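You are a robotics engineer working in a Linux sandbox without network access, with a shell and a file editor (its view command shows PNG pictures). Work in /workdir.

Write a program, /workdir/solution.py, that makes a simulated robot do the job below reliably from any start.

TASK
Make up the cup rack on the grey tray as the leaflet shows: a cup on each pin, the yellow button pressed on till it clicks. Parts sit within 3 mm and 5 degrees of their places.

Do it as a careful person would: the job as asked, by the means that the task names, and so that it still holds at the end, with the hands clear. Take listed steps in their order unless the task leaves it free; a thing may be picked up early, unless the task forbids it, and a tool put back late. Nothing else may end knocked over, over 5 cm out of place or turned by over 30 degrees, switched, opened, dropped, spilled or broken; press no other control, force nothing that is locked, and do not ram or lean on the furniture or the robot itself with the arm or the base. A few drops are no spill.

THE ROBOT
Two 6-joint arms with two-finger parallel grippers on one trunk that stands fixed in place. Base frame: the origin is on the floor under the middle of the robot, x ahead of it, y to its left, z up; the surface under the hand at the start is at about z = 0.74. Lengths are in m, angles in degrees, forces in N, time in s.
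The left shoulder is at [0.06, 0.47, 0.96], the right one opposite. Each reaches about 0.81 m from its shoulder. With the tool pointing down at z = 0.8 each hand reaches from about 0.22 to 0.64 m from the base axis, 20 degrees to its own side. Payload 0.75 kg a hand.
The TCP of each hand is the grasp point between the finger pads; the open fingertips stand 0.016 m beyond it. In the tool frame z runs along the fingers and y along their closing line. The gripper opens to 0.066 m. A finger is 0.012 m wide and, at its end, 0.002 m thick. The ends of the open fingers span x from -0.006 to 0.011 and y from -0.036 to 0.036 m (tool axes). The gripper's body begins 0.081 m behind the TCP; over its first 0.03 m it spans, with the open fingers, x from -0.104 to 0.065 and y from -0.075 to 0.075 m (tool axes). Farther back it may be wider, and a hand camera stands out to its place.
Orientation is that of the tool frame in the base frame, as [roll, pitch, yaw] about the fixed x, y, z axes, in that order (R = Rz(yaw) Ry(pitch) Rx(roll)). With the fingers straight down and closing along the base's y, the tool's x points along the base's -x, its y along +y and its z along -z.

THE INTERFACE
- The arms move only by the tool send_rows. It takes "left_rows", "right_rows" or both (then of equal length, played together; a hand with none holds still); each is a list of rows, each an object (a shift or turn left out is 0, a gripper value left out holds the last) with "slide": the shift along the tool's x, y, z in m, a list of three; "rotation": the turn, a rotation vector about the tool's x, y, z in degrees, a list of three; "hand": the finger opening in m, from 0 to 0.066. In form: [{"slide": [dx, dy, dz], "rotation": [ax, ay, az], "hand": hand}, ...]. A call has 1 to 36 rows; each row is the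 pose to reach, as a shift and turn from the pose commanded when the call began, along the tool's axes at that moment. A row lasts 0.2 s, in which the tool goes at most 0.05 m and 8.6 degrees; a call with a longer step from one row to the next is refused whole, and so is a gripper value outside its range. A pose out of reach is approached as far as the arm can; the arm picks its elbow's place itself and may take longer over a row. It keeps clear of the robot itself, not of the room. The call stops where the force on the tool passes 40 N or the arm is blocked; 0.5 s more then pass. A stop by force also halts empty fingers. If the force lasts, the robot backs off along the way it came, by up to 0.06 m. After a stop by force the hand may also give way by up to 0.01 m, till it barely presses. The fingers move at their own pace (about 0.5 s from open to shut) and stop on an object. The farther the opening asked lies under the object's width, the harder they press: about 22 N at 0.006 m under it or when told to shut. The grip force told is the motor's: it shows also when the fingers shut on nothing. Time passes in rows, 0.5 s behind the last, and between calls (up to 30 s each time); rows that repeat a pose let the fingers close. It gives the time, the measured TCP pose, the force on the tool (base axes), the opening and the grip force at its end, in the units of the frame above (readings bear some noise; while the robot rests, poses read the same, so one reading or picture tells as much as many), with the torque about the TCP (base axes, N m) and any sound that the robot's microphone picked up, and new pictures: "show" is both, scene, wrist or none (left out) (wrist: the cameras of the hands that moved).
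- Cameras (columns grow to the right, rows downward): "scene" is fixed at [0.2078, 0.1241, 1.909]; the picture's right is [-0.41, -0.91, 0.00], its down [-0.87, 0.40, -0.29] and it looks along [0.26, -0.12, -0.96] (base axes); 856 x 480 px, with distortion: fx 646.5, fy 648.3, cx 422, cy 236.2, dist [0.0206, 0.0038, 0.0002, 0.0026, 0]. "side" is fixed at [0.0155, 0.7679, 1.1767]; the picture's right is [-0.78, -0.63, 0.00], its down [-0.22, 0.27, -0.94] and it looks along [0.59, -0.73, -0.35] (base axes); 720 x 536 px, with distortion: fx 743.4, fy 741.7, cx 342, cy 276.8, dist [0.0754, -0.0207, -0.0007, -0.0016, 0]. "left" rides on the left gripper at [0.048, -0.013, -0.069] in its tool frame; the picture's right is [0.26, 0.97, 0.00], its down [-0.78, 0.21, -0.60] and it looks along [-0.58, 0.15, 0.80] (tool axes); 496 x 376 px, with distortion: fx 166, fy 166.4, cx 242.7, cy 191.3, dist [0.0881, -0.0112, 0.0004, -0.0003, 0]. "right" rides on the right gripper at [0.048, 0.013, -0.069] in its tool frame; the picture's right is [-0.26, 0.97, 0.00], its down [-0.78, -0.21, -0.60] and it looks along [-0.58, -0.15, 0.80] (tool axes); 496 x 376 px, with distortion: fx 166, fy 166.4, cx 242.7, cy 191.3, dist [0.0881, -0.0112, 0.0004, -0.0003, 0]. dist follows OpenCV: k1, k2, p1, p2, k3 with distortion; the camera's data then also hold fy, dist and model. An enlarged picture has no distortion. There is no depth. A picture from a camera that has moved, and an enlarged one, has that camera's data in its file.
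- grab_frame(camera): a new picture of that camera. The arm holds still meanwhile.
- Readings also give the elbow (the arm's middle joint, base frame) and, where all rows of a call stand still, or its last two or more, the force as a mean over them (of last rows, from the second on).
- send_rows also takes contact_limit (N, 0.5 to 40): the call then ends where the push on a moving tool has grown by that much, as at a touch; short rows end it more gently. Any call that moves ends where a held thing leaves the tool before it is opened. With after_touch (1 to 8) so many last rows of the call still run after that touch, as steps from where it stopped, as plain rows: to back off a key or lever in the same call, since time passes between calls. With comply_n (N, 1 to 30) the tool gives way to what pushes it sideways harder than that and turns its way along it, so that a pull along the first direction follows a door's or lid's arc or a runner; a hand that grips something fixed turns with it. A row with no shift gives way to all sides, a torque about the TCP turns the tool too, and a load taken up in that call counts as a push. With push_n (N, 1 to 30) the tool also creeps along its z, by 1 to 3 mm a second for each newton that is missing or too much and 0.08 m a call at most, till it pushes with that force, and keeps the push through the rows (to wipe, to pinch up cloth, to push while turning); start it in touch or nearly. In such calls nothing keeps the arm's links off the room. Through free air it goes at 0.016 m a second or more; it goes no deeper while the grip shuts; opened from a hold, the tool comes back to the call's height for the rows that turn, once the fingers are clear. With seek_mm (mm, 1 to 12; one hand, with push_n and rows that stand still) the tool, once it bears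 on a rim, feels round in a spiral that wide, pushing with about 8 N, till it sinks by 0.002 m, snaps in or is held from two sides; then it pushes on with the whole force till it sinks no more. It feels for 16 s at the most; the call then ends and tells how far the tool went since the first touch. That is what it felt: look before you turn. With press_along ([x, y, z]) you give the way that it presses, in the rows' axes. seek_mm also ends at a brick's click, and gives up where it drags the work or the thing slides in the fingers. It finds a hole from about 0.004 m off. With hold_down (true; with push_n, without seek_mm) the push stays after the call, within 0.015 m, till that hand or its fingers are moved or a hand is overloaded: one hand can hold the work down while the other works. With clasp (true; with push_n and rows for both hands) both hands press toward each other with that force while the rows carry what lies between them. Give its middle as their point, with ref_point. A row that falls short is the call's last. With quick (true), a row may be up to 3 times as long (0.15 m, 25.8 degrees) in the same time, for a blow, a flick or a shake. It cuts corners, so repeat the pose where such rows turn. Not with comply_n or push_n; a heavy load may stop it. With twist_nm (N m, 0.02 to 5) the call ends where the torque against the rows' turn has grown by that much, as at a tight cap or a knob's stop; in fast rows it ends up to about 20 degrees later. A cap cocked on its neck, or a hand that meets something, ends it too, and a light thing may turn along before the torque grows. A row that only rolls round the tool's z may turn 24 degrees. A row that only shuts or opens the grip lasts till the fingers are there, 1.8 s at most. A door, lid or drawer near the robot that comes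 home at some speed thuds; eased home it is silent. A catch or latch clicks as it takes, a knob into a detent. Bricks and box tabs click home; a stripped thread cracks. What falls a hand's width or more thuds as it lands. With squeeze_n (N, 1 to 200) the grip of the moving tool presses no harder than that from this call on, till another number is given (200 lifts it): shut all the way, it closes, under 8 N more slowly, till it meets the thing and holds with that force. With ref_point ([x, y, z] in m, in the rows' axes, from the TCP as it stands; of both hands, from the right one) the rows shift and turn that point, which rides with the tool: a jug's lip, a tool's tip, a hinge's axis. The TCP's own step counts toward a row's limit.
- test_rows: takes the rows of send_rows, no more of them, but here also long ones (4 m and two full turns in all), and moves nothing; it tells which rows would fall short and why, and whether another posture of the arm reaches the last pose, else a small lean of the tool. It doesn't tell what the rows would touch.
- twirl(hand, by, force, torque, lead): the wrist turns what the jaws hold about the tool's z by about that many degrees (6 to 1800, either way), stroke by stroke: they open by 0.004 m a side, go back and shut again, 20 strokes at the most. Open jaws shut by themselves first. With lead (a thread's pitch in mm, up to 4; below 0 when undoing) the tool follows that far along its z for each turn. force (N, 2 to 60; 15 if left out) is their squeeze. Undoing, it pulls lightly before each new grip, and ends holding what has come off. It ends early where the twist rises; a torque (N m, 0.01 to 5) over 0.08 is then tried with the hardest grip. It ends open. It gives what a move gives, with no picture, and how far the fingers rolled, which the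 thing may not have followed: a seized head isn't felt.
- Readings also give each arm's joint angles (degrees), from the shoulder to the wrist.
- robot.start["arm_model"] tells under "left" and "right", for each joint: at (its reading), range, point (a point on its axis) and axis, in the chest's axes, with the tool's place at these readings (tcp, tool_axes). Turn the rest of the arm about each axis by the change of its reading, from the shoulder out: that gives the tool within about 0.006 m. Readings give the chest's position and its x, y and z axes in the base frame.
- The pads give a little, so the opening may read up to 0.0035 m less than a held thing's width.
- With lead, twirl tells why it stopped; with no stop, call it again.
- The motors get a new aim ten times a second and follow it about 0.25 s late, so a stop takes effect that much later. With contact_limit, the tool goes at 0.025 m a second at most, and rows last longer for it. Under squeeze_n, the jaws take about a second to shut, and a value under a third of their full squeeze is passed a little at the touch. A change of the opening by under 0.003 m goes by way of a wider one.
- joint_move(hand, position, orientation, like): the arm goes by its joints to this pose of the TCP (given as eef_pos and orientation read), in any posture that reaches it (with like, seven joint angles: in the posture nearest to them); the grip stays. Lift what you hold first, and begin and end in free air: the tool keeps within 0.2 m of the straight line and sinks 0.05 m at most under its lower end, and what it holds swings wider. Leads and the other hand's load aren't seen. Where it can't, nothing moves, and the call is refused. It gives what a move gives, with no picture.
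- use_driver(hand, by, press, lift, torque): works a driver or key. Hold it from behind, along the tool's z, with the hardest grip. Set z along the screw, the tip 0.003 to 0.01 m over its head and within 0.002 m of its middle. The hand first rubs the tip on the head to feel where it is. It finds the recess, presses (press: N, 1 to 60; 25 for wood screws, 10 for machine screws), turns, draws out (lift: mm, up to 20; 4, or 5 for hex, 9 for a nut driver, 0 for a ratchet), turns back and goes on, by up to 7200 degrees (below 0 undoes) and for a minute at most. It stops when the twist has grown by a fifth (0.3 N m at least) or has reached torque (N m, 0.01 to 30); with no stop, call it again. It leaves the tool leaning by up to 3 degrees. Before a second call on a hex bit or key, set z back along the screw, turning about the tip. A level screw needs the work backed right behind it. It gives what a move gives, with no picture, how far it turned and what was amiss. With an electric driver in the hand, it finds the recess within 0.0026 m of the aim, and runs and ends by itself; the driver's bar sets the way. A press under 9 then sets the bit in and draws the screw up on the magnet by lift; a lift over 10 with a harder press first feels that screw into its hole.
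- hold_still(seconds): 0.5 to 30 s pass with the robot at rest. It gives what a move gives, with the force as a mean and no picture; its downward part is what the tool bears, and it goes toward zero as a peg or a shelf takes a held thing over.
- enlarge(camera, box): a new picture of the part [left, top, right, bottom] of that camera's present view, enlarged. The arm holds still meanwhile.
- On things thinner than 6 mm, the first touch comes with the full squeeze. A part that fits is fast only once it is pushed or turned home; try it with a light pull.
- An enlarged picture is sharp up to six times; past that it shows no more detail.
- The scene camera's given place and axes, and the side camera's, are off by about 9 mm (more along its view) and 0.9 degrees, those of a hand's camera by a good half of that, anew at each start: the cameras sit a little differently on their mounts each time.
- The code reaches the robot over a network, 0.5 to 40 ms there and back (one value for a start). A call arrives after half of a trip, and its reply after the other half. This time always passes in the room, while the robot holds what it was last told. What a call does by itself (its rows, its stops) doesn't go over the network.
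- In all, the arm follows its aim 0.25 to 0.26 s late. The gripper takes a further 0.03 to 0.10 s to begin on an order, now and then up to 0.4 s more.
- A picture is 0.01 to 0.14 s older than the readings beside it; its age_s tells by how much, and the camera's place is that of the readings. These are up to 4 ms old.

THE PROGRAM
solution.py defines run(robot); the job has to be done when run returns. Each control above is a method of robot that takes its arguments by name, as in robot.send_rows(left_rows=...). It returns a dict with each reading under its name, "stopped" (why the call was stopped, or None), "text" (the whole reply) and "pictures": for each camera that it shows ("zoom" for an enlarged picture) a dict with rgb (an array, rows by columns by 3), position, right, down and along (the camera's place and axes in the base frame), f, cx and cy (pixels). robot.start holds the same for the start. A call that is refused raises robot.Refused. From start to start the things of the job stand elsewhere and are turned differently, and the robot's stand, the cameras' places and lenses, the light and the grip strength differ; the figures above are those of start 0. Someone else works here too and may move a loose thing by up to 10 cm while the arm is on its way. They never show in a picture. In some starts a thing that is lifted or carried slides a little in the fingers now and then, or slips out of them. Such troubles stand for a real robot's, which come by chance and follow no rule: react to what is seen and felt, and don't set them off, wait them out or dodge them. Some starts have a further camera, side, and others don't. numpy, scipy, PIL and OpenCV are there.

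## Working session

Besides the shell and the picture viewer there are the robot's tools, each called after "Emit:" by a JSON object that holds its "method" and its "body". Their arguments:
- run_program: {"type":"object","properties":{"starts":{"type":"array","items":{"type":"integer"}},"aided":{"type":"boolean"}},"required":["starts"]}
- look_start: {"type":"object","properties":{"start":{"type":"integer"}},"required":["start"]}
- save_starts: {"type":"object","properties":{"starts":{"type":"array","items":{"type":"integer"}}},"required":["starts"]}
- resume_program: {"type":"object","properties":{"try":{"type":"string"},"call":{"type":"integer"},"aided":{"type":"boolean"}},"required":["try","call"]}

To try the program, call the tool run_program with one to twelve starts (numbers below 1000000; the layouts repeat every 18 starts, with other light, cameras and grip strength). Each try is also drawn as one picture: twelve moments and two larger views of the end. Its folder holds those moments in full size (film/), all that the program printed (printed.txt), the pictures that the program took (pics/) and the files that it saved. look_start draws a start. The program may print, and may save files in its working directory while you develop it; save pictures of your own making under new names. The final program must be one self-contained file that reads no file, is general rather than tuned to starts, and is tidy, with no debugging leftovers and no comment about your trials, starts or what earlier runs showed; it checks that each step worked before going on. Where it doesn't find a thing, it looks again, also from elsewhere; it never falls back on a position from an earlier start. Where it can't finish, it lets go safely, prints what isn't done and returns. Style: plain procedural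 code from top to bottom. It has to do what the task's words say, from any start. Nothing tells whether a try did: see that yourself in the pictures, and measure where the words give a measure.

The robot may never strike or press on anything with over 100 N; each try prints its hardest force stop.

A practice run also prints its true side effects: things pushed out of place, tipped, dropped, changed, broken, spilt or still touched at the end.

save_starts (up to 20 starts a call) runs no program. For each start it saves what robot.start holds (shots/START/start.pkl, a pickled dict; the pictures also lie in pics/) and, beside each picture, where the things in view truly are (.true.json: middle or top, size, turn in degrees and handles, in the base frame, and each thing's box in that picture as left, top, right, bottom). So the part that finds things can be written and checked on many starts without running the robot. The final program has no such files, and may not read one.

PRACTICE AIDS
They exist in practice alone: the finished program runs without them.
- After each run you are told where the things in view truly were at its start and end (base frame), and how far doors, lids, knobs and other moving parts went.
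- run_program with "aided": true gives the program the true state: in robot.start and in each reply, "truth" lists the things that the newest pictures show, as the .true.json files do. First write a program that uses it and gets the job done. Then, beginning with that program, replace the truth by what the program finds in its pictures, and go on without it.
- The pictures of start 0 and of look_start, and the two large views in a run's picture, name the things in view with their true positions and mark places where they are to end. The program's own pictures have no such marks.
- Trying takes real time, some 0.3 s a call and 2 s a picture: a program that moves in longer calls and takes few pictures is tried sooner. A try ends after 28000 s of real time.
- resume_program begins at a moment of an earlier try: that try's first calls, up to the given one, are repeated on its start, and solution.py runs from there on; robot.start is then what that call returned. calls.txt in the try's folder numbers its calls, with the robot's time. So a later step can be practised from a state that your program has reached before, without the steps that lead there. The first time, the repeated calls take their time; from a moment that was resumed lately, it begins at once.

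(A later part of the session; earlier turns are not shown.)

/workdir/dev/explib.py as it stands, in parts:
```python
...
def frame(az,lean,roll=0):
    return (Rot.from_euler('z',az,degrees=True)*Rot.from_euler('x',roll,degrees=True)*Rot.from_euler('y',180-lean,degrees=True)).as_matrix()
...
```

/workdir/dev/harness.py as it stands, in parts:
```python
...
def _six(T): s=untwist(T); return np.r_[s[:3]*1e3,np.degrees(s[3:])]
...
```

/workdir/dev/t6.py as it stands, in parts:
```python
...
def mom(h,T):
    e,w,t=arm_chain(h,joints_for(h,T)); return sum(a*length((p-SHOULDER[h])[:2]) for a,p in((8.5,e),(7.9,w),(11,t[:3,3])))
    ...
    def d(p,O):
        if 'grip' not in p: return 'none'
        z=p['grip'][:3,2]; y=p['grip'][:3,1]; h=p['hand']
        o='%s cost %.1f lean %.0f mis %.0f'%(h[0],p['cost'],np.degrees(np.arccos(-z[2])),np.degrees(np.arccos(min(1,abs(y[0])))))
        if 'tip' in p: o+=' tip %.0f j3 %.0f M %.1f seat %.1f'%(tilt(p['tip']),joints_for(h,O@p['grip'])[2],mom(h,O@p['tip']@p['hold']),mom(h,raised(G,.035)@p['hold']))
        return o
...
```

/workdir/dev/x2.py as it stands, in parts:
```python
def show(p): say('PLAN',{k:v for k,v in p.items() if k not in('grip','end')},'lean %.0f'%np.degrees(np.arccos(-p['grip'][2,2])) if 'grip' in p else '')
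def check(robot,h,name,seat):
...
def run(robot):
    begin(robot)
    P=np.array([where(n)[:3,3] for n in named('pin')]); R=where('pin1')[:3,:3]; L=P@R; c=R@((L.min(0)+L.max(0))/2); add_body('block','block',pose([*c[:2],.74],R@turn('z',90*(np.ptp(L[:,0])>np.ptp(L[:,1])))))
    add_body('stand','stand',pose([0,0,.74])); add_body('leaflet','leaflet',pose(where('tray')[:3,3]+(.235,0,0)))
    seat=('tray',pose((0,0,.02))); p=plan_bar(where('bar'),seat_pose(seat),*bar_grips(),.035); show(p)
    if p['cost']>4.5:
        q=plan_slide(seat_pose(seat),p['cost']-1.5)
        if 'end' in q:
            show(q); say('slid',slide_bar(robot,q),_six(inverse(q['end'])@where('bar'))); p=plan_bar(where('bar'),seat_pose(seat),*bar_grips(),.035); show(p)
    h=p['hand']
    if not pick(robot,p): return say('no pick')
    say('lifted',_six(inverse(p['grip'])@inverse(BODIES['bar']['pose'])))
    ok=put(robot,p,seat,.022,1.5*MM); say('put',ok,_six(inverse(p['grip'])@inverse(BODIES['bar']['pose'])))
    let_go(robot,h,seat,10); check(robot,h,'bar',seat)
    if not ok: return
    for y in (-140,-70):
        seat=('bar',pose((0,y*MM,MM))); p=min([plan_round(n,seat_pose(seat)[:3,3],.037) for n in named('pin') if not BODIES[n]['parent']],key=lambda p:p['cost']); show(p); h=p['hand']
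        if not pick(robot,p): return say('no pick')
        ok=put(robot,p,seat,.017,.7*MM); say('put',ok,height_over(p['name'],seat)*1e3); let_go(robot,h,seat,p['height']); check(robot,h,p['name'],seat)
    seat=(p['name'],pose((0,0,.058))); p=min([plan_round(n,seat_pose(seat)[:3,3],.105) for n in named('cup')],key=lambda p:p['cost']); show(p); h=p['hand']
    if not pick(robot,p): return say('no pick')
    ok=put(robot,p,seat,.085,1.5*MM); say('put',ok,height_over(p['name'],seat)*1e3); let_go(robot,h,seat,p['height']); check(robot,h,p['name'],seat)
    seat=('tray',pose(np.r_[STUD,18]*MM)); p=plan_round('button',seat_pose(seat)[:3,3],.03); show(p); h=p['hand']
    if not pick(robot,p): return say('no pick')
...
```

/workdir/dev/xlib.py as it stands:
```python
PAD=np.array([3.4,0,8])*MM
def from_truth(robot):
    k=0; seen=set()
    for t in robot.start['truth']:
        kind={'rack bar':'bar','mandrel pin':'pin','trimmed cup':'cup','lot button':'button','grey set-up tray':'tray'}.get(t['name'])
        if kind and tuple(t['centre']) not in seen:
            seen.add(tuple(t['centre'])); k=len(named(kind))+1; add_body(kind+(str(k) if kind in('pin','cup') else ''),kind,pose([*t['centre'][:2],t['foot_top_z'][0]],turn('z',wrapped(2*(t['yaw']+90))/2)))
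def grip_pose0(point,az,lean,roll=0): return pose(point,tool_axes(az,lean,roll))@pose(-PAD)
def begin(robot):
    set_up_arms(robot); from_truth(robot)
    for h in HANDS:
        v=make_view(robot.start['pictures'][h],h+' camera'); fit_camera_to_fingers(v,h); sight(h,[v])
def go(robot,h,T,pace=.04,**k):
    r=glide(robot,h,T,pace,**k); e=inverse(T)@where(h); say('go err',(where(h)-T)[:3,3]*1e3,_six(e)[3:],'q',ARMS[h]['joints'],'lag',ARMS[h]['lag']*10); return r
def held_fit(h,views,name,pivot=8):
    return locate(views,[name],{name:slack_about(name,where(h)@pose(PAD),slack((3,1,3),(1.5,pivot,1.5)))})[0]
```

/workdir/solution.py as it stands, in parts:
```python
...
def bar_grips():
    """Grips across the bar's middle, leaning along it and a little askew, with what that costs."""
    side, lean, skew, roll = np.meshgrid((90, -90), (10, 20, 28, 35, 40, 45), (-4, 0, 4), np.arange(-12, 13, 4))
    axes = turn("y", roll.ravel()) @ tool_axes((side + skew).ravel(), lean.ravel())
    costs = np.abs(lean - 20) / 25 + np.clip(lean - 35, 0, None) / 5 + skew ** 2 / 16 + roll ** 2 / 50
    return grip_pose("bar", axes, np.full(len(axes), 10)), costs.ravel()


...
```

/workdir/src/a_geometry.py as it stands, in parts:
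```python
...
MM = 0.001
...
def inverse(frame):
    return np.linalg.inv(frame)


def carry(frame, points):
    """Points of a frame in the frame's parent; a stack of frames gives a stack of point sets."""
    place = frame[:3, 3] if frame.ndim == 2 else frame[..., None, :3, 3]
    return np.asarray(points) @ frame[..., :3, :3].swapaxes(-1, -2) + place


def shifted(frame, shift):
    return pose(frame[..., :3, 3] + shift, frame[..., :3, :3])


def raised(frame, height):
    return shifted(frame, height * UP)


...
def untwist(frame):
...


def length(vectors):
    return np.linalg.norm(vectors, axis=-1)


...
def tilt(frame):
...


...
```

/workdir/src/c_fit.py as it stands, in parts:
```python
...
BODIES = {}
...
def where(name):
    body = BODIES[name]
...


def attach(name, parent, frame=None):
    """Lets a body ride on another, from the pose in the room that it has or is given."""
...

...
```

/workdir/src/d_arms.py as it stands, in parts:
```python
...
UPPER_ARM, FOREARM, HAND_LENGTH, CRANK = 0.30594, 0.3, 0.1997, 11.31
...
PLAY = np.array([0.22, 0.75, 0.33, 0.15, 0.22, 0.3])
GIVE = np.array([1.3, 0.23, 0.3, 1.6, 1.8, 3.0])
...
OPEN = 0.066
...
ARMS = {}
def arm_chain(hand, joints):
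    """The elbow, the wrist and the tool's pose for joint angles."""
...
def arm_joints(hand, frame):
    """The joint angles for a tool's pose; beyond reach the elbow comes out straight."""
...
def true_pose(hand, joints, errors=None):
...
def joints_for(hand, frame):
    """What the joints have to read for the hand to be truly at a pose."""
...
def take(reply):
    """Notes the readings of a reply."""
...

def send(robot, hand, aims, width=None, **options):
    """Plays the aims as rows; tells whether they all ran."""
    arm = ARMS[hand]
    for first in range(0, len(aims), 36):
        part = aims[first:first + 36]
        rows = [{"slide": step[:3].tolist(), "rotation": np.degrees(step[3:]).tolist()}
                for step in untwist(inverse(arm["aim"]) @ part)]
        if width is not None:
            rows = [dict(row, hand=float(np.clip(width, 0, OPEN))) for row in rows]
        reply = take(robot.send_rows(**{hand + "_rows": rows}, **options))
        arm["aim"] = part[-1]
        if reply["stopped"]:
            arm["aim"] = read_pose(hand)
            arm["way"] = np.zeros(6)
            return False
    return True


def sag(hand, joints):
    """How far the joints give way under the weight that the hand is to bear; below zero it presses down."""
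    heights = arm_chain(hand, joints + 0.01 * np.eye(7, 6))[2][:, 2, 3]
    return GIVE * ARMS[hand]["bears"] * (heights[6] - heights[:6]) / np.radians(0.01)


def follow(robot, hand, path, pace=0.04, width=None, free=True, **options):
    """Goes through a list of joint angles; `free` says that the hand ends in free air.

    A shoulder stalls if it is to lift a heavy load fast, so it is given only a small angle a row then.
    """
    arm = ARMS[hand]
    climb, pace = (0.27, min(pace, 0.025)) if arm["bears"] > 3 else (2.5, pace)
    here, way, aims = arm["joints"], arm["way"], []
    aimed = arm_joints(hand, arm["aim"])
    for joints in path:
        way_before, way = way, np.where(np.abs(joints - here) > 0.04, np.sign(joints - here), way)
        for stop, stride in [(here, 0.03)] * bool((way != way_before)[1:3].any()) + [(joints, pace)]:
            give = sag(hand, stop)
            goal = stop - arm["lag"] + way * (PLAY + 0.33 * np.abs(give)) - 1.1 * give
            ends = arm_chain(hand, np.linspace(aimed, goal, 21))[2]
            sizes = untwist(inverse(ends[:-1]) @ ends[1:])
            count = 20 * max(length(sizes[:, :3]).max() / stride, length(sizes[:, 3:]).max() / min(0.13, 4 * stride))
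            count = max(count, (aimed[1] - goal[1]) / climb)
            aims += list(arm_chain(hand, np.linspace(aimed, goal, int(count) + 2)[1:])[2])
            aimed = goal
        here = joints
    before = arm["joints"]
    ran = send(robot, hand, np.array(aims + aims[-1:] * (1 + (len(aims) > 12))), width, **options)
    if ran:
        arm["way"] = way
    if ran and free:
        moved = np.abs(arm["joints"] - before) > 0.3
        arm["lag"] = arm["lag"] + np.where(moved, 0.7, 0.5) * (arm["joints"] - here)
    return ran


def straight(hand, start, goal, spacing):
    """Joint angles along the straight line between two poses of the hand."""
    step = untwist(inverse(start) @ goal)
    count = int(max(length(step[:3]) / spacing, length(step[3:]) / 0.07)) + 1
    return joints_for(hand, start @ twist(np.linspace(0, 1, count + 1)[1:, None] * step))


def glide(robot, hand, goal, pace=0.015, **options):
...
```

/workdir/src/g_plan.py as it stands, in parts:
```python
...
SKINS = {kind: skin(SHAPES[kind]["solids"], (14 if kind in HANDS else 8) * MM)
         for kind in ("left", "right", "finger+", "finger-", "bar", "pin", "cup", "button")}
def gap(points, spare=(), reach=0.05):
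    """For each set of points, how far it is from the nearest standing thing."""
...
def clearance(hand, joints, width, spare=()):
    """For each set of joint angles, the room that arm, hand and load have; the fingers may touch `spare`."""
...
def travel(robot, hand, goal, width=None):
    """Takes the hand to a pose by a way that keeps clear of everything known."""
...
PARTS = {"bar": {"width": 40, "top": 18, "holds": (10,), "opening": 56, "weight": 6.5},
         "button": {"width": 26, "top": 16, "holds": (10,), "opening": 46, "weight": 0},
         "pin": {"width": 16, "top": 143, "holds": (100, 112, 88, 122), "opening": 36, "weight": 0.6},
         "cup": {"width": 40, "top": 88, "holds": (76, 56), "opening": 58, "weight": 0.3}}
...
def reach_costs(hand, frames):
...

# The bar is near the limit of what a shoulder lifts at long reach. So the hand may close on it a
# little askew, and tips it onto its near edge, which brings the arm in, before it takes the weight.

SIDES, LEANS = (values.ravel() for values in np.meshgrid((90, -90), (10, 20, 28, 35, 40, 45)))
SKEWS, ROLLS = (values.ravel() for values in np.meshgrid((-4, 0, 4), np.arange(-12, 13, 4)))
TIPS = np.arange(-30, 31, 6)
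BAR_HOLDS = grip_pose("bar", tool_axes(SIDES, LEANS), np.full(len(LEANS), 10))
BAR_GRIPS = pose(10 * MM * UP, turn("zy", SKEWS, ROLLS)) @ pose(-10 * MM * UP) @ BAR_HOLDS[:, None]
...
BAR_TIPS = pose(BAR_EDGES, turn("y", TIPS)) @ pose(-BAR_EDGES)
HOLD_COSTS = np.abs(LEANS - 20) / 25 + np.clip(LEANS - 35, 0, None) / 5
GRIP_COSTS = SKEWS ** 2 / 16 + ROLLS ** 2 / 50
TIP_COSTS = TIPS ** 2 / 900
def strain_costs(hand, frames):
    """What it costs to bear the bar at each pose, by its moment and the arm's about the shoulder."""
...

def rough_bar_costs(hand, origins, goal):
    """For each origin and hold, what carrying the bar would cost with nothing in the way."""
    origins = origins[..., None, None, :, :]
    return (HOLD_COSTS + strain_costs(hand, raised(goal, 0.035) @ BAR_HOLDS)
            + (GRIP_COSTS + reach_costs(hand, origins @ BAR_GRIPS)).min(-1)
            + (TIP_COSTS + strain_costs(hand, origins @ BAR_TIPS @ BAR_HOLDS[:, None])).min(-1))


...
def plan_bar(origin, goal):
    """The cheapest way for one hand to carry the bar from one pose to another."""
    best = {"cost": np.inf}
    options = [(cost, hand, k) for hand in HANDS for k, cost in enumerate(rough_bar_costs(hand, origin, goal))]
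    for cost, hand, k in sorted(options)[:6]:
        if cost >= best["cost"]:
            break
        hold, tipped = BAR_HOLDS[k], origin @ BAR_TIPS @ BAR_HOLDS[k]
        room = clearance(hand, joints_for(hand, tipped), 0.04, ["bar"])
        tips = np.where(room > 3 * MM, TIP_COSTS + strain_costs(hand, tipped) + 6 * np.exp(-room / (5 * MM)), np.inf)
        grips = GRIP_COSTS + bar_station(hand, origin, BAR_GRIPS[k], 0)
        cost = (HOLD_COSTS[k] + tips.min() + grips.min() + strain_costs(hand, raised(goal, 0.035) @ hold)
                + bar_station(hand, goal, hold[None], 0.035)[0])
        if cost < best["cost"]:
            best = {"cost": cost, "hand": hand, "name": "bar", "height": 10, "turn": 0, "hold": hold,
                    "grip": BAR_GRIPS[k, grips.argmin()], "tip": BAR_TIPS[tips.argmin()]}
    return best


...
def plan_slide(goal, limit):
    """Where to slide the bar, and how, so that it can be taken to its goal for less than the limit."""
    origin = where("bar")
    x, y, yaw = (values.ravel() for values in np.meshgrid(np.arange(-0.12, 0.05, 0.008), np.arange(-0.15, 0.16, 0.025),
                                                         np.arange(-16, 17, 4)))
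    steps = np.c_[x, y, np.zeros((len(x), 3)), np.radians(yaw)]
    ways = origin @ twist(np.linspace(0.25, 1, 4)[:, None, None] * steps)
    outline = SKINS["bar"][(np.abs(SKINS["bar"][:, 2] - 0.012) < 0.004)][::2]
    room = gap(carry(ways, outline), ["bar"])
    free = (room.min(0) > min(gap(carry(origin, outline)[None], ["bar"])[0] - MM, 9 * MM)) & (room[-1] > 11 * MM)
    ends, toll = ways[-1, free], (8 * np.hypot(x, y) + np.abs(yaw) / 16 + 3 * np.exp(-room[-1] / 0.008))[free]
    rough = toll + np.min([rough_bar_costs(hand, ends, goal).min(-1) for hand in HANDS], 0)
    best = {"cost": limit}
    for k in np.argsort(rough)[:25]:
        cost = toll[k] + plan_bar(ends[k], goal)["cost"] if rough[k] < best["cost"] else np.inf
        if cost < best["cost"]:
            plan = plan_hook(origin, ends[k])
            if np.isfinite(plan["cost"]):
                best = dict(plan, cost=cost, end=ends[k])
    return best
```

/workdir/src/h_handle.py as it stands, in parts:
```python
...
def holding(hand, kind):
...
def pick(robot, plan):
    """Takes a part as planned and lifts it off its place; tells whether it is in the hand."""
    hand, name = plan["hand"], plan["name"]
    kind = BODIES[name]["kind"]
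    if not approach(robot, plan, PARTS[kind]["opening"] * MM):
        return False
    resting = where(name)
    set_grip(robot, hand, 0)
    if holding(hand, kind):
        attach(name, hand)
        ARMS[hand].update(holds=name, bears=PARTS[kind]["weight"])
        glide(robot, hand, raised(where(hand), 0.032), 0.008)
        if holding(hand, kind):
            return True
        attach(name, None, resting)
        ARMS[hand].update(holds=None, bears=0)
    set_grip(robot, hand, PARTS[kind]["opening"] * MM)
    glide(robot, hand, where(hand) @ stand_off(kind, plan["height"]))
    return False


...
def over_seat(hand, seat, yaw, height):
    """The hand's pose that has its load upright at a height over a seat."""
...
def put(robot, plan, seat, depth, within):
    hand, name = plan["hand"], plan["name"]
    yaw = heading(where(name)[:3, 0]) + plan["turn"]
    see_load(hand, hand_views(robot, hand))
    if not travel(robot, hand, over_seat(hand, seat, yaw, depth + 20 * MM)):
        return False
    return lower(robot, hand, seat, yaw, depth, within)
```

View /workdir/dev/a.png

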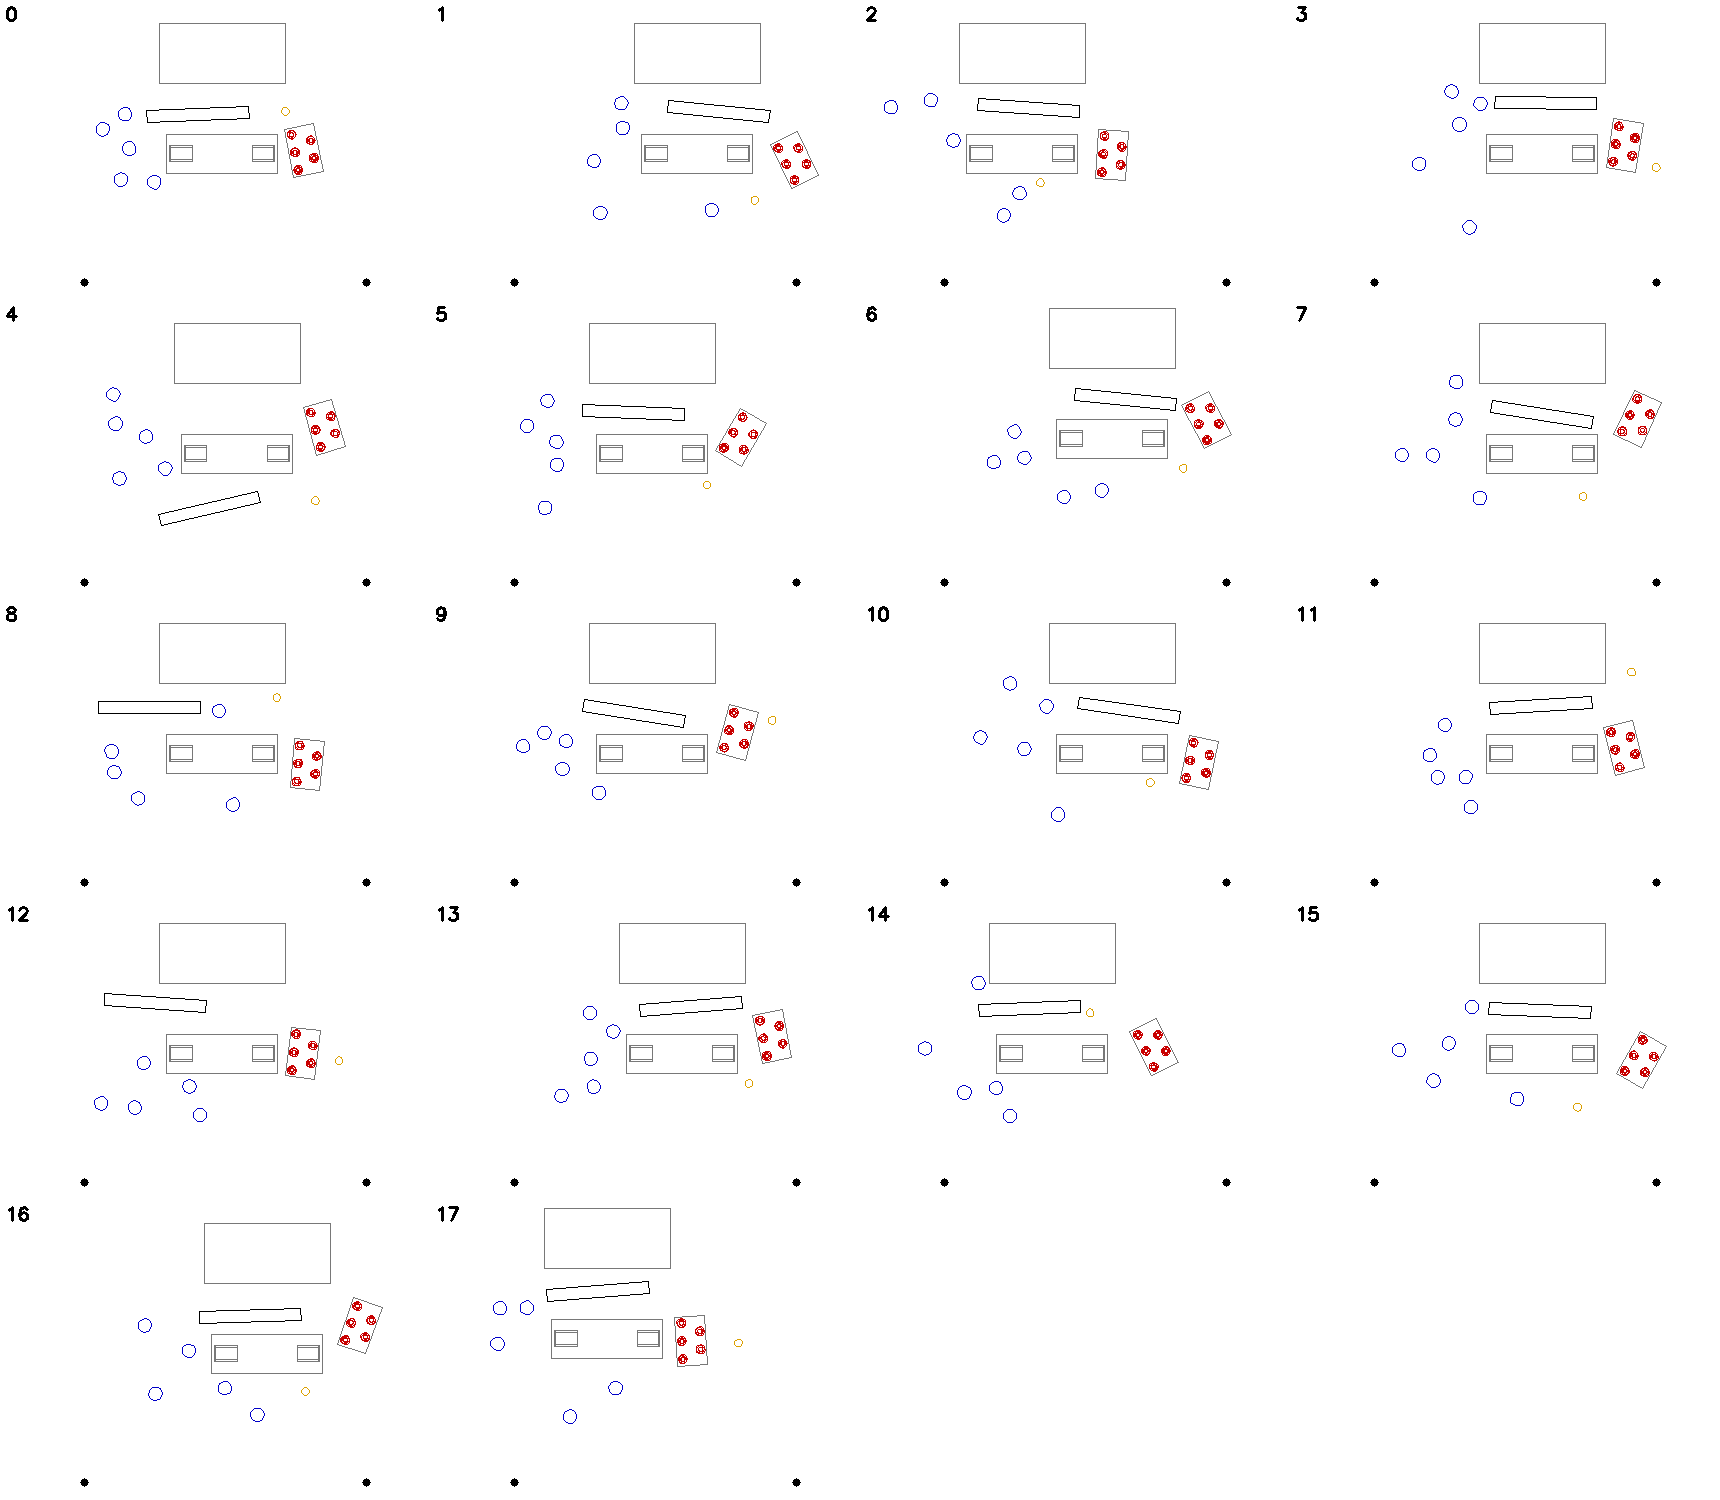

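```bash
cd /workdir && python3 - <<'EOF'
p='src/g_plan.py'; s=open(p).read()
s=s.replace('''# The bar is near the limit of what a shoulder lifts at long reach. So the hand may close on it a
# little askew, and tips it onto its near edge, which brings the arm in, before it takes the weight.
''','''# At long reach a shoulder can hold the bar up but not raise it. So the hand first tips the bar onto
# its near edge, which brings the arm in; then the elbow lifts it and the wrist swings it level.
''')
s=s.replace('''def rough_bar_costs(hand, origins, goal):''','''def wrist_of(frame):
    return frame[..., :3, 3] - HAND_LENGTH * frame[..., :3, 2]


def levelled(tipped, level):
    return shifted(level, wrist_of(tipped) - wrist_of(level))


def lift_path(hand, tipped, level):
    """The joint angles by which the tipped bar is raised and levelled while the shoulder stands still."""
    path = [joints_for(hand, tipped)]
    for goal in (raised(tipped, 0.02), raised(tipped, 0.04), raised(level, 0.056)):
        joints = path[0]
        for _ in range(3):
            rise = (wrist_of(goal) - wrist_of(true_pose(hand, joints)))[..., 2:]
            joints = joints - rise / (5 * MM) * np.eye(6)[2]
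        path.append(joints_for(hand, levelled(true_pose(hand, joints), goal)))
    return np.array(path)


def rough_bar_costs(hand, origins, goal):''')
s=s.replace('''    origins = origins[..., None, None, :, :]
    return (HOLD_COSTS + strain_costs(hand, raised(goal, 0.035) @ BAR_HOLDS)
            + (GRIP_COSTS + reach_costs(hand, origins @ BAR_GRIPS)).min(-1)
            + (TIP_COSTS + strain_costs(hand, origins @ BAR_TIPS @ BAR_HOLDS[:, None])).min(-1))
''','''    origins, holds = origins[..., None, None, :, :], BAR_HOLDS[:, None]
    return (HOLD_COSTS + strain_costs(hand, raised(goal, 0.035) @ BAR_HOLDS)
            + (GRIP_COSTS + reach_costs(hand, origins @ BAR_GRIPS)).min(-1)
            + (TIP_COSTS + strain_costs(hand, levelled(origins @ BAR_TIPS @ holds, origins @ holds))).min(-1))
''')
s=s.replace('''        hold, tipped = BAR_HOLDS[k], origin @ BAR_TIPS @ BAR_HOLDS[k]
        room = clearance(hand, joints_for(hand, tipped), 0.04, ["bar"])
        tips = np.where(room > 3 * MM, TIP_COSTS + strain_costs(hand, tipped) + 6 * np.exp(-room / (5 * MM)), np.inf)
''','''        hold = BAR_HOLDS[k]
        path = lift_path(hand, origin @ BAR_TIPS @ hold, origin @ hold)
        swing = true_pose(hand, np.linspace(path[-2], path[-1], 5)) @ inverse(hold)
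        room = np.minimum(clearance(hand, path.reshape(-1, 6), 0.04, ["bar"]).reshape(len(path), -1).min(0),
                          gap(carry(swing, SKINS["bar"]), ["bar"]).min(0))
        tips = TIP_COSTS + strain_costs(hand, true_pose(hand, path[-1])) + 6 * np.exp(-room / (5 * MM))
        tips[room < 3 * MM] = np.inf
''')
open(p,'w').write(s)
p='dev/t6.py'; s=open(p).read()
s=s.replace("mom(h,O@p['tip']@p['hold'])","mom(h,true_pose(h,lift_path(h,O@p['tip']@p['hold'],O@p['hold'])[-1]))").replace("j3 %.0f M","j3 %s M").replace("joints_for(h,O@p['grip'])[2]","np.r_[joints_for(h,O@p['grip'])[2],lift_path(h,O@p['tip']@p['hold'],O@p['hold'])[[0,-1],2]].round()")
open(p,'w').write(s)
EOF
cd dev && python3 t6.py
```

```text
0 l cost 24.6 lean 30 mis 12 tip 30 j3 [39. 67. 52.] M 13.7 seat 13.7 | slide l cost 13.1 lean 28 mis 90 hook y 35 by [ 0. 50.] 16 then l cost 11.5 lean 35 mis 4 tip 24 j3 [59. 78. 63.] M 13.5 seat 13.5 4.5s
1 r cost 3.5 lean 20 mis 4 tip 24 j3 [46. 76. 62.] M 13.0 seat 11.9 0.1s
2 l cost 7.9 lean 22 mis 9 tip 30 j3 [37. 74. 58.] M 13.1 seat 11.1 | slide l cost 2.9 lean 22 mis 90 hook y 35 by [-32. 100.] 0 then l cost 1.9 lean 20 mis 4 tip 18 j3 [58. 79. 65.] M 12.5 seat 11.1 5.2s
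3 none | slide r cost 8.4 lean 28 mis 90 hook y -105 by [-48. -25.] 0 then r cost 7.9 lean 29 mis 8 tip 30 j3 [48. 77. 61.] M 13.2 seat 12.4 6.3s
4 r cost 2.9 lean 28 mis 0 tip 12 j3 [79. 88. 75.] M 12.6 seat 13.2 0.1s
5 none | slide l cost 11.5 lean 22 mis 90 hook y 105 by [-32. 125.] 4 then l cost 10.1 lean 28 mis 4 tip 12 j3 [61. 72. 60.] M 13.2 seat 13.7 4.5s
6 none | slide r cost 26.4 lean 28 mis 90 hook y -105 by [-24.  -0.] 4 then r cost 25.5 lean 31 mis 13 tip 24 j3 [40. 59. 46.] M 13.9 seat 13.4 1.7s
7 r cost 16.6 lean 35 mis 6 tip 30 j3 [43. 71. 56.] M 13.8 seat 12.3 | slide r cost 7.0 lean 28 mis 90 hook y -35 by [  8. -75.] 8 then r cost 5.3 lean 20 mis 4 tip 24 j3 [39. 73. 58.] M 13.1 seat 12.6 4.9s
8 l cost 8.8 lean 35 mis 4 tip 30 j3 [46. 81. 65.] M 12.8 seat 13.5 | slide l cost 7.2 lean 22 mis 90 hook y 35 by [-40.   0.] 4 then l cost 6.5 lean 35 mis 0 tip 18 j3 [64. 85. 71.] M 12.6 seat 13.5 3.3s
9 none | slide l cost 12.3 lean 28 mis 90 hook y 35 by [-32. 100.] 4 then l cost 10.8 lean 28 mis 4 tip 18 j3 [48. 70. 58.] M 13.2 seat 13.7 4.6s
10 r cost 11.0 lean 29 mis 8 tip 24 j3 [44. 68. 54.] M 13.6 seat 12.4 | slide r cost 3.8 lean 15 mis 90 hook y -105 by [   0. -100.] -0 then r cost 2.9 lean 20 mis 4 tip 12 j3 [57. 69. 57.] M 13.2 seat 12.6 4.3s
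11 none | slide r cost 8.0 lean 34 mis 90 hook y -35 by [-40. -50.] 0 then r cost 7.2 lean 21 mis 8 tip 30 j3 [40. 75. 59.] M 13.1 seat 12.6 6.8s
12 l cost 13.7 lean 30 mis 9 tip 30 j3 [40. 73. 58.] M 13.1 seat 13.7 | slide l cost 7.1 lean 22 mis 90 hook y 35 by [-64.  50.] 4 then l cost 6.0 lean 35 mis 0 tip 12 j3 [65. 79. 67.] M 12.7 seat 13.5 3.6s
13 none | slide r cost 7.5 lean 34 mis 90 hook y -35 by [-48. -25.] -8 then r cost 5.8 lean 20 mis 4 tip 24 j3 [46. 75. 61.] M 13.1 seat 12.6 5.7s
14 l cost 7.5 lean 21 mis 8 tip 24 j3 [39. 68. 54.] M 13.3 seat 12.3 | slide l cost 2.8 lean 22 mis 90 hook y 35 by [-32. 150.] 0 then l cost 1.5 lean 20 mis 4 tip 12 j3 [70. 81. 68.] M 12.4 seat 12.3 3.5s
15 none | slide r cost 4.0 lean 15 mis 90 hook y -105 by [  -8. -150.] -0 then r cost 2.8 lean 20 mis 4 tip 18 j3 [53. 74. 61.] M 12.9 seat 12.6 4.1s
16 r cost 19.1 lean 31 mis 13 tip 30 j3 [40. 66. 51.] M 13.7 seat 11.8 | slide r cost 4.3 lean 28 mis 90 hook y -35 by [  -8. -125.] 0 then r cost 3.0 lean 20 mis 4 tip 18 j3 [50. 73. 60.] M 13.0 seat 11.9 5.0s
17 none | slide l cost 9.9 lean 28 mis 90 hook y 105 by [-48.  25.] -4 then l cost 9.0 lean 21 mis 8 tip 24 j3 [40. 69. 55.] M 13.2 seat 12.7 5.3s
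```

```bash
cd /workdir && python3 - <<'EOF'
p='src/g_plan.py'; s=open(p).read()
s=s.replace('''# At long reach a shoulder can hold the bar up but not raise it. So the hand first tips the bar onto
# its near edge, which brings the arm in; then the elbow lifts it and the wrist swings it level.
''','''# At long reach the bar is as much as a shoulder can raise. So the hand may close on it a little
# askew, and it tips the bar onto its near edge, which brings the arm in, before it takes the weight.
''')
i=s.index('def wrist_of'); j=s.index('def rough_bar_costs'); s=s[:i]+s[j:]
s=s.replace('''    origins, holds = origins[..., None, None, :, :], BAR_HOLDS[:, None]
''','''    origins = origins[..., None, None, :, :]
''').replace("levelled(origins @ BAR_TIPS @ holds, origins @ holds))","origins @ BAR_TIPS @ BAR_HOLDS[:, None])")
i=s.index('        hold = BAR_HOLDS[k]\n'); j=s.index('        grips = GRIP_COSTS + bar_station')
s=s[:i]+'''        hold, tipped = BAR_HOLDS[k], origin @ BAR_TIPS @ BAR_HOLDS[k]
        room = clearance(hand, joints_for(hand, tipped), 0.04, ["bar"])
        tips = np.where(room > 2 * MM, TIP_COSTS + strain_costs(hand, tipped) + 6 * np.exp(-room / (5 * MM)), np.inf)
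'''+s[j:]
s=s.replace("TIPS = np.arange(-30, 31, 6)","TIPS = np.arange(-36, 37, 6)")
s=s.replace('''    x, y, yaw = (values.ravel() for values in np.meshgrid(np.arange(-0.12, 0.05, 0.008), np.arange(-0.15, 0.16, 0.025),
                                                         np.arange(-16, 17, 4)))''','''    x, y, yaw = (values.ravel() for values in np.meshgrid(np.arange(-0.12, 0.05, 0.008), np.arange(-0.15, 0.16, 0.025),
                                                         np.arange(-16, 17, 4)))''')
open(p,'w').write(s)
p='dev/t6.py'; s=open(p).read()
s=s.replace("mom(h,true_pose(h,lift_path(h,O@p['tip']@p['hold'],O@p['hold'])[-1]))","mom(h,O@p['tip']@p['hold'])").replace("np.r_[joints_for(h,O@p['grip'])[2],lift_path(h,O@p['tip']@p['hold'],O@p['hold'])[[0,-1],2]].round()","joints_for(h,O@p['grip'])[2].round()")
open(p,'w').write(s)

p='src/d_arms.py'; s=open(p).read()
old=s[s.index('def send('):s.index('def straight(')]
new='''def sag(hand, joints):
    """How far the joints give way under the weight that the hand is to bear; below zero it presses down."""
    heights = arm_chain(hand, joints + 0.01 * np.eye(7, 6))[2][:, 2, 3]
    return GIVE * ARMS[hand]["bears"] * (heights[6] - heights[:6]) / np.radians(0.01)


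def aim_for(hand, joints, way):
    """What the joints have to aim at to come to rest at some angles, each moving its own way."""
    give = sag(hand, joints)
    return joints - ARMS[hand]["lag"] + way * (PLAY + 0.33 * np.abs(give)) - 1.1 * give


def send(robot, hand, aims, width=None, **options):
    """Plays the aims as rows; tells whether they all ran."""
    arm = ARMS[hand]
    for first in range(0, len(aims), 36):
        part = aims[first:first + 36]
        rows = [{"slide": step[:3].tolist(), "rotation": np.degrees(step[3:]).tolist()}
                for step in untwist(inverse(arm["aim"]) @ part)]
        if width is not None:
            rows = [dict(row, hand=float(np.clip(width, 0, OPEN))) for row in rows]
        reply = take(robot.send_rows(**{hand + "_rows": rows}, **options))
        arm["aim"] = part[-1]
        if reply["stopped"]:
            arm["way"] = np.eye(6)[1]
            arm["aim"] = arm_chain(hand, aim_for(hand, arm["joints"], arm["way"]))[2]
            return False
    return True


def follow(robot, hand, path, pace=0.04, width=None, free=True, **options):
    """Goes through a list of joint angles; `free` says that the hand ends in free air.

    A shoulder stalls if it is to lift a heavy load fast, so it is given only a small angle a row then.
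    """
    arm = ARMS[hand]
    climb, pace = (0.5, min(pace, 0.025)) if arm["bears"] > 1 else (2.5, pace)
    here, way, aims = arm["joints"], arm["way"], []
    aimed = arm_joints(hand, arm["aim"])
    for joints in path:
        way_before, way = way, np.where(np.abs(joints - here) > 0.04, np.sign(joints - here), way)
        for stop, stride in [(here, 0.03)] * bool((way != way_before)[1:3].any()) + [(joints, pace)]:
            goal = aim_for(hand, stop, way)
            ends = arm_chain(hand, np.linspace(aimed, goal, 21))[2]
            sizes = untwist(inverse(ends[:-1]) @ ends[1:])
            count = 20 * max(length(sizes[:, :3]).max() / stride, length(sizes[:, 3:]).max() / min(0.13, 4 * stride))
            count = max(count, (aimed[1] - goal[1]) / climb)
            aims += list(arm_chain(hand, np.linspace(aimed, goal, int(count) + 2)[1:])[2])
            aimed = goal
        here = joints
    before = arm["joints"]
    if not send(robot, hand, np.array(aims + aims[-1:] * (1 + (len(aims) > 12))), width, **options):
        return False
    arm["way"] = way
    short = arm["joints"] - here
    if arm["bears"] > 3 and short[1] > 0.9:
        arm["way"] = np.r_[way[0], 0, way[2:]]
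        send(robot, hand, arm_chain(hand, np.linspace(aimed, aim_for(hand, arm["joints"], arm["way"]), 5)[1:])[2])
        return False
    if free:
        arm["lag"] = arm["lag"] + np.where(np.abs(arm["joints"] - before) > 0.3, 0.7, 0.5) * short
    return True


'''
s=s.replace(old,new); open(p,'w').write(s)

p='src/h_handle.py'; s=open(p).read()
old=s[s.index('        attach(name, hand)\n'):s.index('        if holding(hand, kind):\n            return True')]
new='''        attach(name, hand)
        ARMS[hand]["holds"] = name
        start = where(hand)
        if kind == "bar":
            BODIES[name]["pose"], start = inverse(plan["hold"]), resting @ plan["tip"] @ plan["hold"]
            ARMS[hand]["bears"] = 2
            glide(robot, hand, start, free=False)
        ARMS[hand]["bears"] = PARTS[kind]["weight"]
        any(glide(robot, hand, raised(start, 0.032), 0.008) for _ in range(3))
'''
s=s.replace(old,new)
s=s.replace('''    if not travel(robot, hand, over_seat(hand, seat, yaw, depth + 20 * MM)):
''','''    if not any(travel(robot, hand, over_seat(hand, seat, yaw, depth + 20 * MM)) for _ in range(4)):
''')
open(p,'w').write(s)
p='dev/x2.py'; s=open(p).read()
s=s.replace(",*bar_grips(),.035","").replace(">4.5",">6").replace("not in('grip','end')","not in('grip','end','hold','tip')").replace("if 'grip' in p else '')","if 'grip' in p else '','tip %.0f mis %s'%(tilt(p['tip']),_six(p['grip']@inverse(p['hold']))[3:]) if 'tip' in p else '')").replace("inverse(p['grip'])@inverse(BODIES","inverse(p['hold'])@inverse(BODIES").replace("    if not ok: return\n","    return\n")
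open('dev/x4.py','w').write(s)
EOF
cd dev && python3 t6.py | grep -E "^(0|5|6|8|9|17) " ; cd .. && python3 dev/build.py h dev/xlib.py dev/x4.py dev/harness.py
```

```text
0 l cost 27.7 lean 30 mis 12 tip 30 j3 39.0 M 13.9 seat 13.7 | slide l cost 11.5 lean 28 mis 90 hook y 35 by [ 0. 50.] 16 then l cost 9.9 lean 35 mis 4 tip 18 j3 59.0 M 13.4 seat 13.5 2.1s
5 none | slide l cost 9.9 lean 22 mis 90 hook y 105 by [-16. 125.] 8 then l cost 8.3 lean 35 mis 4 tip 12 j3 60.0 M 13.2 seat 13.5 2.8s
6 none | slide r cost 27.6 lean 28 mis 90 hook y -105 by [-24.  -0.] 4 then r cost 26.7 lean 31 mis 13 tip 30 j3 40.0 M 13.9 seat 13.4 1.3s
8 l cost 9.3 lean 35 mis 4 tip 24 j3 46.0 M 13.0 seat 13.5 | slide l cost 6.9 lean 22 mis 90 hook y 35 by [-64. 150.] 0 then l cost 5.5 lean 35 mis 0 tip 0 j3 73.0 M 12.2 seat 13.5 2.6s
9 none | slide l cost 12.0 lean 28 mis 90 hook y 35 by [-24. 100.] 8 then l cost 10.5 lean 28 mis 4 tip 18 j3 47.0 M 13.3 seat 13.7 3.0s
17 none | slide l cost 11.0 lean 28 mis 90 hook y 105 by [-48.  25.] -4 then l cost 10.1 lean 21 mis 8 tip 24 j3 40.0 M 13.4 seat 12.7 2.3s
1385 lines
```

Emit:
{"method": "run_program", "body": {"starts": [6,17,8,0], "aided": true}}

```text
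start 6: the program ran to its end; ended at 77 s after 41 calls; force stops 2, the hardest at 40 N; side effects: none; picture: runs/016_start6/film.png
truly, at the start (base frame, m): rack bar middle [0.668, -0.135, 0.749], turned -96.0 degrees; mandrel pin middle [0.533, -0.407, 0.824], turned -62.0 degrees; trimmed cup middle [0.365, -0.056, 0.784], turned 116.0 degrees; mandrel pin middle [0.586, -0.379, 0.824], turned -62.0 degrees; trimmed cup middle [0.46, 0.304, 0.784], turned -116.0 degrees; mandrel pin middle [0.639, -0.351, 0.824], turned -62.0 degrees; trimmed cup middle [0.474, 0.202, 0.784], turned -106.0 degrees; mandrel pin middle [0.587, -0.446, 0.824], turned -62.0 degrees; trimmed cup middle [0.561, 0.235, 0.784], turned -85.0 degrees; mandrel pin middle [0.64, -0.418, 0.824], turned -62.0 degrees; trimmed cup middle [0.343, 0.07, 0.784], turned 67.0 degrees; lot button middle [0.439, -0.327, 0.748], turned 140.0 degrees; pin block middle [0.6, -0.405, 0.755], turned -62.0 degrees; grey set-up tray middle [0.538, -0.09, 0.761], turned -90.0 degrees; core plate middle [0.493, -0.68, 0.749], turned -90.0 degrees; stripper plate middle [0.588, -0.68, 0.745], turned -90.0 degrees
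truly, at the end (base frame, m): rack bar middle [0.539, -0.089, 0.769], turned -90.0 degrees; mandrel pin middle [0.533, -0.407, 0.824], turned -62.0 degrees; trimmed cup middle [0.365, -0.056, 0.784], turned 116.0 degrees; mandrel pin middle [0.586, -0.379, 0.824], turned -62.0 degrees; trimmed cup middle [0.46, 0.304, 0.784], turned -116.0 degrees; mandrel pin middle [0.639, -0.351, 0.824], turned -62.0 degrees; trimmed cup middle [0.474, 0.202, 0.784], turned -106.0 degrees; mandrel pin middle [0.587, -0.446, 0.824], turned -62.0 degrees; trimmed cup middle [0.561, 0.235, 0.784], turned -85.0 degrees; mandrel pin middle [0.64, -0.418, 0.824], turned -62.0 degrees; trimmed cup middle [0.343, 0.07, 0.784], turned 67.0 degrees; lot button middle [0.439, -0.327, 0.748], turned 140.0 degrees; grey set-up tray middle [0.538, -0.09, 0.761], turned -90.0 degrees; pin block middle [0.6, -0.405, 0.755], turned -62.0 degrees; leaflet middle [0.838, 0.039, 0.873], turned -86.0 degrees; brown mailer right front ear middle [0.426, 0.825, 0.741], turned to -0.0 degrees (shut 90.0, open 0.0)
truly, parts that move: brown mailer right front ear turns from 90 (shut) to 0 (open) degrees: -0 at the start, -0 to -0 on the way, -0 at the end

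start 17: the program ran to its end; ended at 69 s after 36 calls; force stops 0; side effects: none; picture: runs/016_start17/film.png
truly, at the start (base frame, m): rack bar middle [0.695, 0.19, 0.749], turned -85.0 degrees; mandrel pin middle [0.469, -0.093, 0.824], turned -87.0 degrees; trimmed cup middle [0.639, 0.517, 0.784], turned 20.0 degrees; mandrel pin middle [0.529, -0.09, 0.824], turned -87.0 degrees; trimmed cup middle [0.521, 0.525, 0.784], turned 48.0 degrees; mandrel pin middle [0.589, -0.088, 0.824], turned -87.0 degrees; trimmed cup middle [0.373, 0.131, 0.784], turned 52.0 degrees; mandrel pin middle [0.502, -0.152, 0.824], turned -87.0 degrees; trimmed cup middle [0.278, 0.284, 0.784], turned -21.0 degrees; mandrel pin middle [0.562, -0.149, 0.824], turned -87.0 degrees; trimmed cup middle [0.641, 0.427, 0.784], turned -13.0 degrees; lot button middle [0.523, -0.278, 0.748], turned 7.0 degrees; mould base middle [0.538, -0.68, 0.805], turned -90.0 degrees; riser block middle [0.498, -0.855, 0.762], turned -90.0 degrees; core plate middle [0.493, -0.43, 0.749], turned -90.0 degrees; grey set-up tray middle [0.538, 0.16, 0.761], turned -90.0 degrees
truly, at the end (base frame, m): rack bar middle [0.539, 0.14, 0.781], turned -90.0 degrees; mandrel pin middle [0.469, -0.093, 0.824], turned -87.0 degrees; trimmed cup middle [0.639, 0.517, 0.784], turned 20.0 degrees; mandrel pin middle [0.529, -0.09, 0.824], turned -87.0 degrees; trimmed cup middle [0.521, 0.525, 0.784], turned 48.0 degrees; mandrel pin middle [0.589, -0.088, 0.824], turned -87.0 degrees; trimmed cup middle [0.373, 0.131, 0.784], turned 52.0 degrees; mandrel pin middle [0.502, -0.152, 0.824], turned -87.0 degrees; trimmed cup middle [0.278, 0.284, 0.784], turned -21.0 degrees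; mandrel pin middle [0.562, -0.149, 0.824], turned -87.0 degrees; trimmed cup middle [0.641, 0.427, 0.784], turned -13.0 degrees; lot button middle [0.523, -0.278, 0.748], turned 7.0 degrees; grey set-up tray middle [0.538, 0.16, 0.761], turned -90.0 degrees; pin block middle [0.531, -0.12, 0.755], turned -87.0 degrees; leaflet middle [0.865, 0.175, 0.873], turned -93.0 degrees

start 8: the program ran to its end; ended at 74 s after 37 calls; force stops 0; side effects: none; picture: runs/016_start8/film.png
truly, at the start (base frame, m): rack bar middle [0.641, 0.253, 0.749], turned 90.0 degrees; mandrel pin middle [0.395, -0.239, 0.824], turned -95.0 degrees; trimmed cup middle [0.495, 0.378, 0.784], turned -179.0 degrees; mandrel pin middle [0.455, -0.244, 0.824], turned -95.0 degrees; trimmed cup middle [0.426, 0.369, 0.784], turned -106.0 degrees; mandrel pin middle [0.515, -0.249, 0.824], turned -95.0 degrees; trimmed cup middle [0.318, -0.027, 0.784], turned 116.0 degrees; mandrel pin middle [0.42, -0.301, 0.824], turned -95.0 degrees; trimmed cup middle [0.631, 0.02, 0.784], turned -136.0 degrees; mandrel pin middle [0.48, -0.306, 0.824], turned -95.0 degrees; trimmed cup middle [0.339, 0.29, 0.784], turned -125.0 degrees; lot button middle [0.674, -0.173, 0.748], turned 61.0 degrees; pin block middle [0.452, -0.274, 0.755], turned -95.0 degrees; grey set-up tray middle [0.488, 0.01, 0.761], turned -90.0 degrees
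truly, at the end (base frame, m): rack bar middle [0.489, 0.01, 0.769], turned 90.0 degrees; mandrel pin middle [0.395, -0.239, 0.824], turned -95.0 degrees; trimmed cup middle [0.495, 0.378, 0.784], turned -179.0 degrees; mandrel pin middle [0.455, -0.244, 0.824], turned -95.0 degrees; trimmed cup middle [0.426, 0.369, 0.784], turned -106.0 degrees; mandrel pin middle [0.515, -0.249, 0.824], turned -95.0 degrees; trimmed cup middle [0.318, -0.027, 0.784], turned 116.0 degrees; mandrel pin middle [0.42, -0.301, 0.824], turned -95.0 degrees; trimmed cup middle [0.631, 0.02, 0.784], turned -136.0 degrees; mandrel pin middle [0.48, -0.306, 0.824], turned -95.0 degrees; trimmed cup middle [0.339, 0.29, 0.784], turned -125.0 degrees; lot button middle [0.674, -0.173, 0.748], turned 61.0 degrees; grey set-up tray middle [0.488, 0.01, 0.761], turned -90.0 degrees; leaflet middle [0.816, 0.024, 0.873], turned -91.0 degrees; pin block middle [0.452, -0.274, 0.755], turned -95.0 degrees
truly, parts that move: brown mailer right inner wall turns from 90 (shut) to 0 (open) degrees: 0 at the start, 0 to 0 on the way, 0 at the end

start 0: the program ran to its end; ended at 56 s after 36 calls; force stops 0; side effects: none; picture: runs/016_start0/film.png
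truly, at the start (base frame, m): rack bar middle [0.618, 0.09, 0.749], turned -88.0 degrees; mandrel pin middle [0.433, -0.244, 0.824], turned -79.0 degrees; trimmed cup middle [0.619, 0.333, 0.784], turned -4.0 degrees; mandrel pin middle [0.492, -0.233, 0.824], turned -79.0 degrees; trimmed cup middle [0.392, 0.236, 0.784], turned -3.0 degrees; mandrel pin middle [0.551, -0.222, 0.824], turned -79.0 degrees; trimmed cup middle [0.505, 0.319, 0.784], turned 114.0 degrees; mandrel pin middle [0.473, -0.297, 0.824], turned -79.0 degrees; trimmed cup middle [0.401, 0.347, 0.784], turned 14.0 degrees; mandrel pin middle [0.532, -0.286, 0.824], turned -79.0 degrees; trimmed cup middle [0.569, 0.407, 0.784], turned 164.0 degrees; lot button middle [0.629, -0.202, 0.748], turned -2.0 degrees; grey set-up tray middle [0.488, 0.01, 0.761], turned -90.0 degrees; mould base middle [0.488, -0.83, 0.805], turned -90.0 degrees; core plate middle [0.443, -0.58, 0.749], turned -90.0 degrees; stripper plate middle [0.538, -0.58, 0.745], turned -90.0 degrees
truly, at the end (base frame, m): rack bar middle [0.489, 0.01, 0.769], turned -90.0 degrees; mandrel pin middle [0.433, -0.244, 0.824], turned -79.0 degrees; trimmed cup middle [0.619, 0.333, 0.784], turned -4.0 degrees; mandrel pin middle [0.492, -0.233, 0.824], turned -79.0 degrees; trimmed cup middle [0.392, 0.236, 0.784], turned -3.0 degrees; mandrel pin middle [0.551, -0.222, 0.824], turned -79.0 degrees; trimmed cup middle [0.505, 0.319, 0.784], turned 114.0 degrees; mandrel pin middle [0.473, -0.297, 0.824], turned -79.0 degrees; trimmed cup middle [0.401, 0.347, 0.784], turned 14.0 degrees; mandrel pin middle [0.532, -0.286, 0.824], turned -79.0 degrees; trimmed cup middle [0.569, 0.407, 0.784], turned 164.0 degrees; lot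 button middle [0.629, -0.202, 0.748], turned -2.0 degrees; grey set-up tray middle [0.488, 0.01, 0.761], turned -90.0 degrees; leaflet middle [0.809, 0.021, 0.873], turned -89.0 degrees; pin block middle [0.497, -0.262, 0.755], turned -79.0 degrees
```

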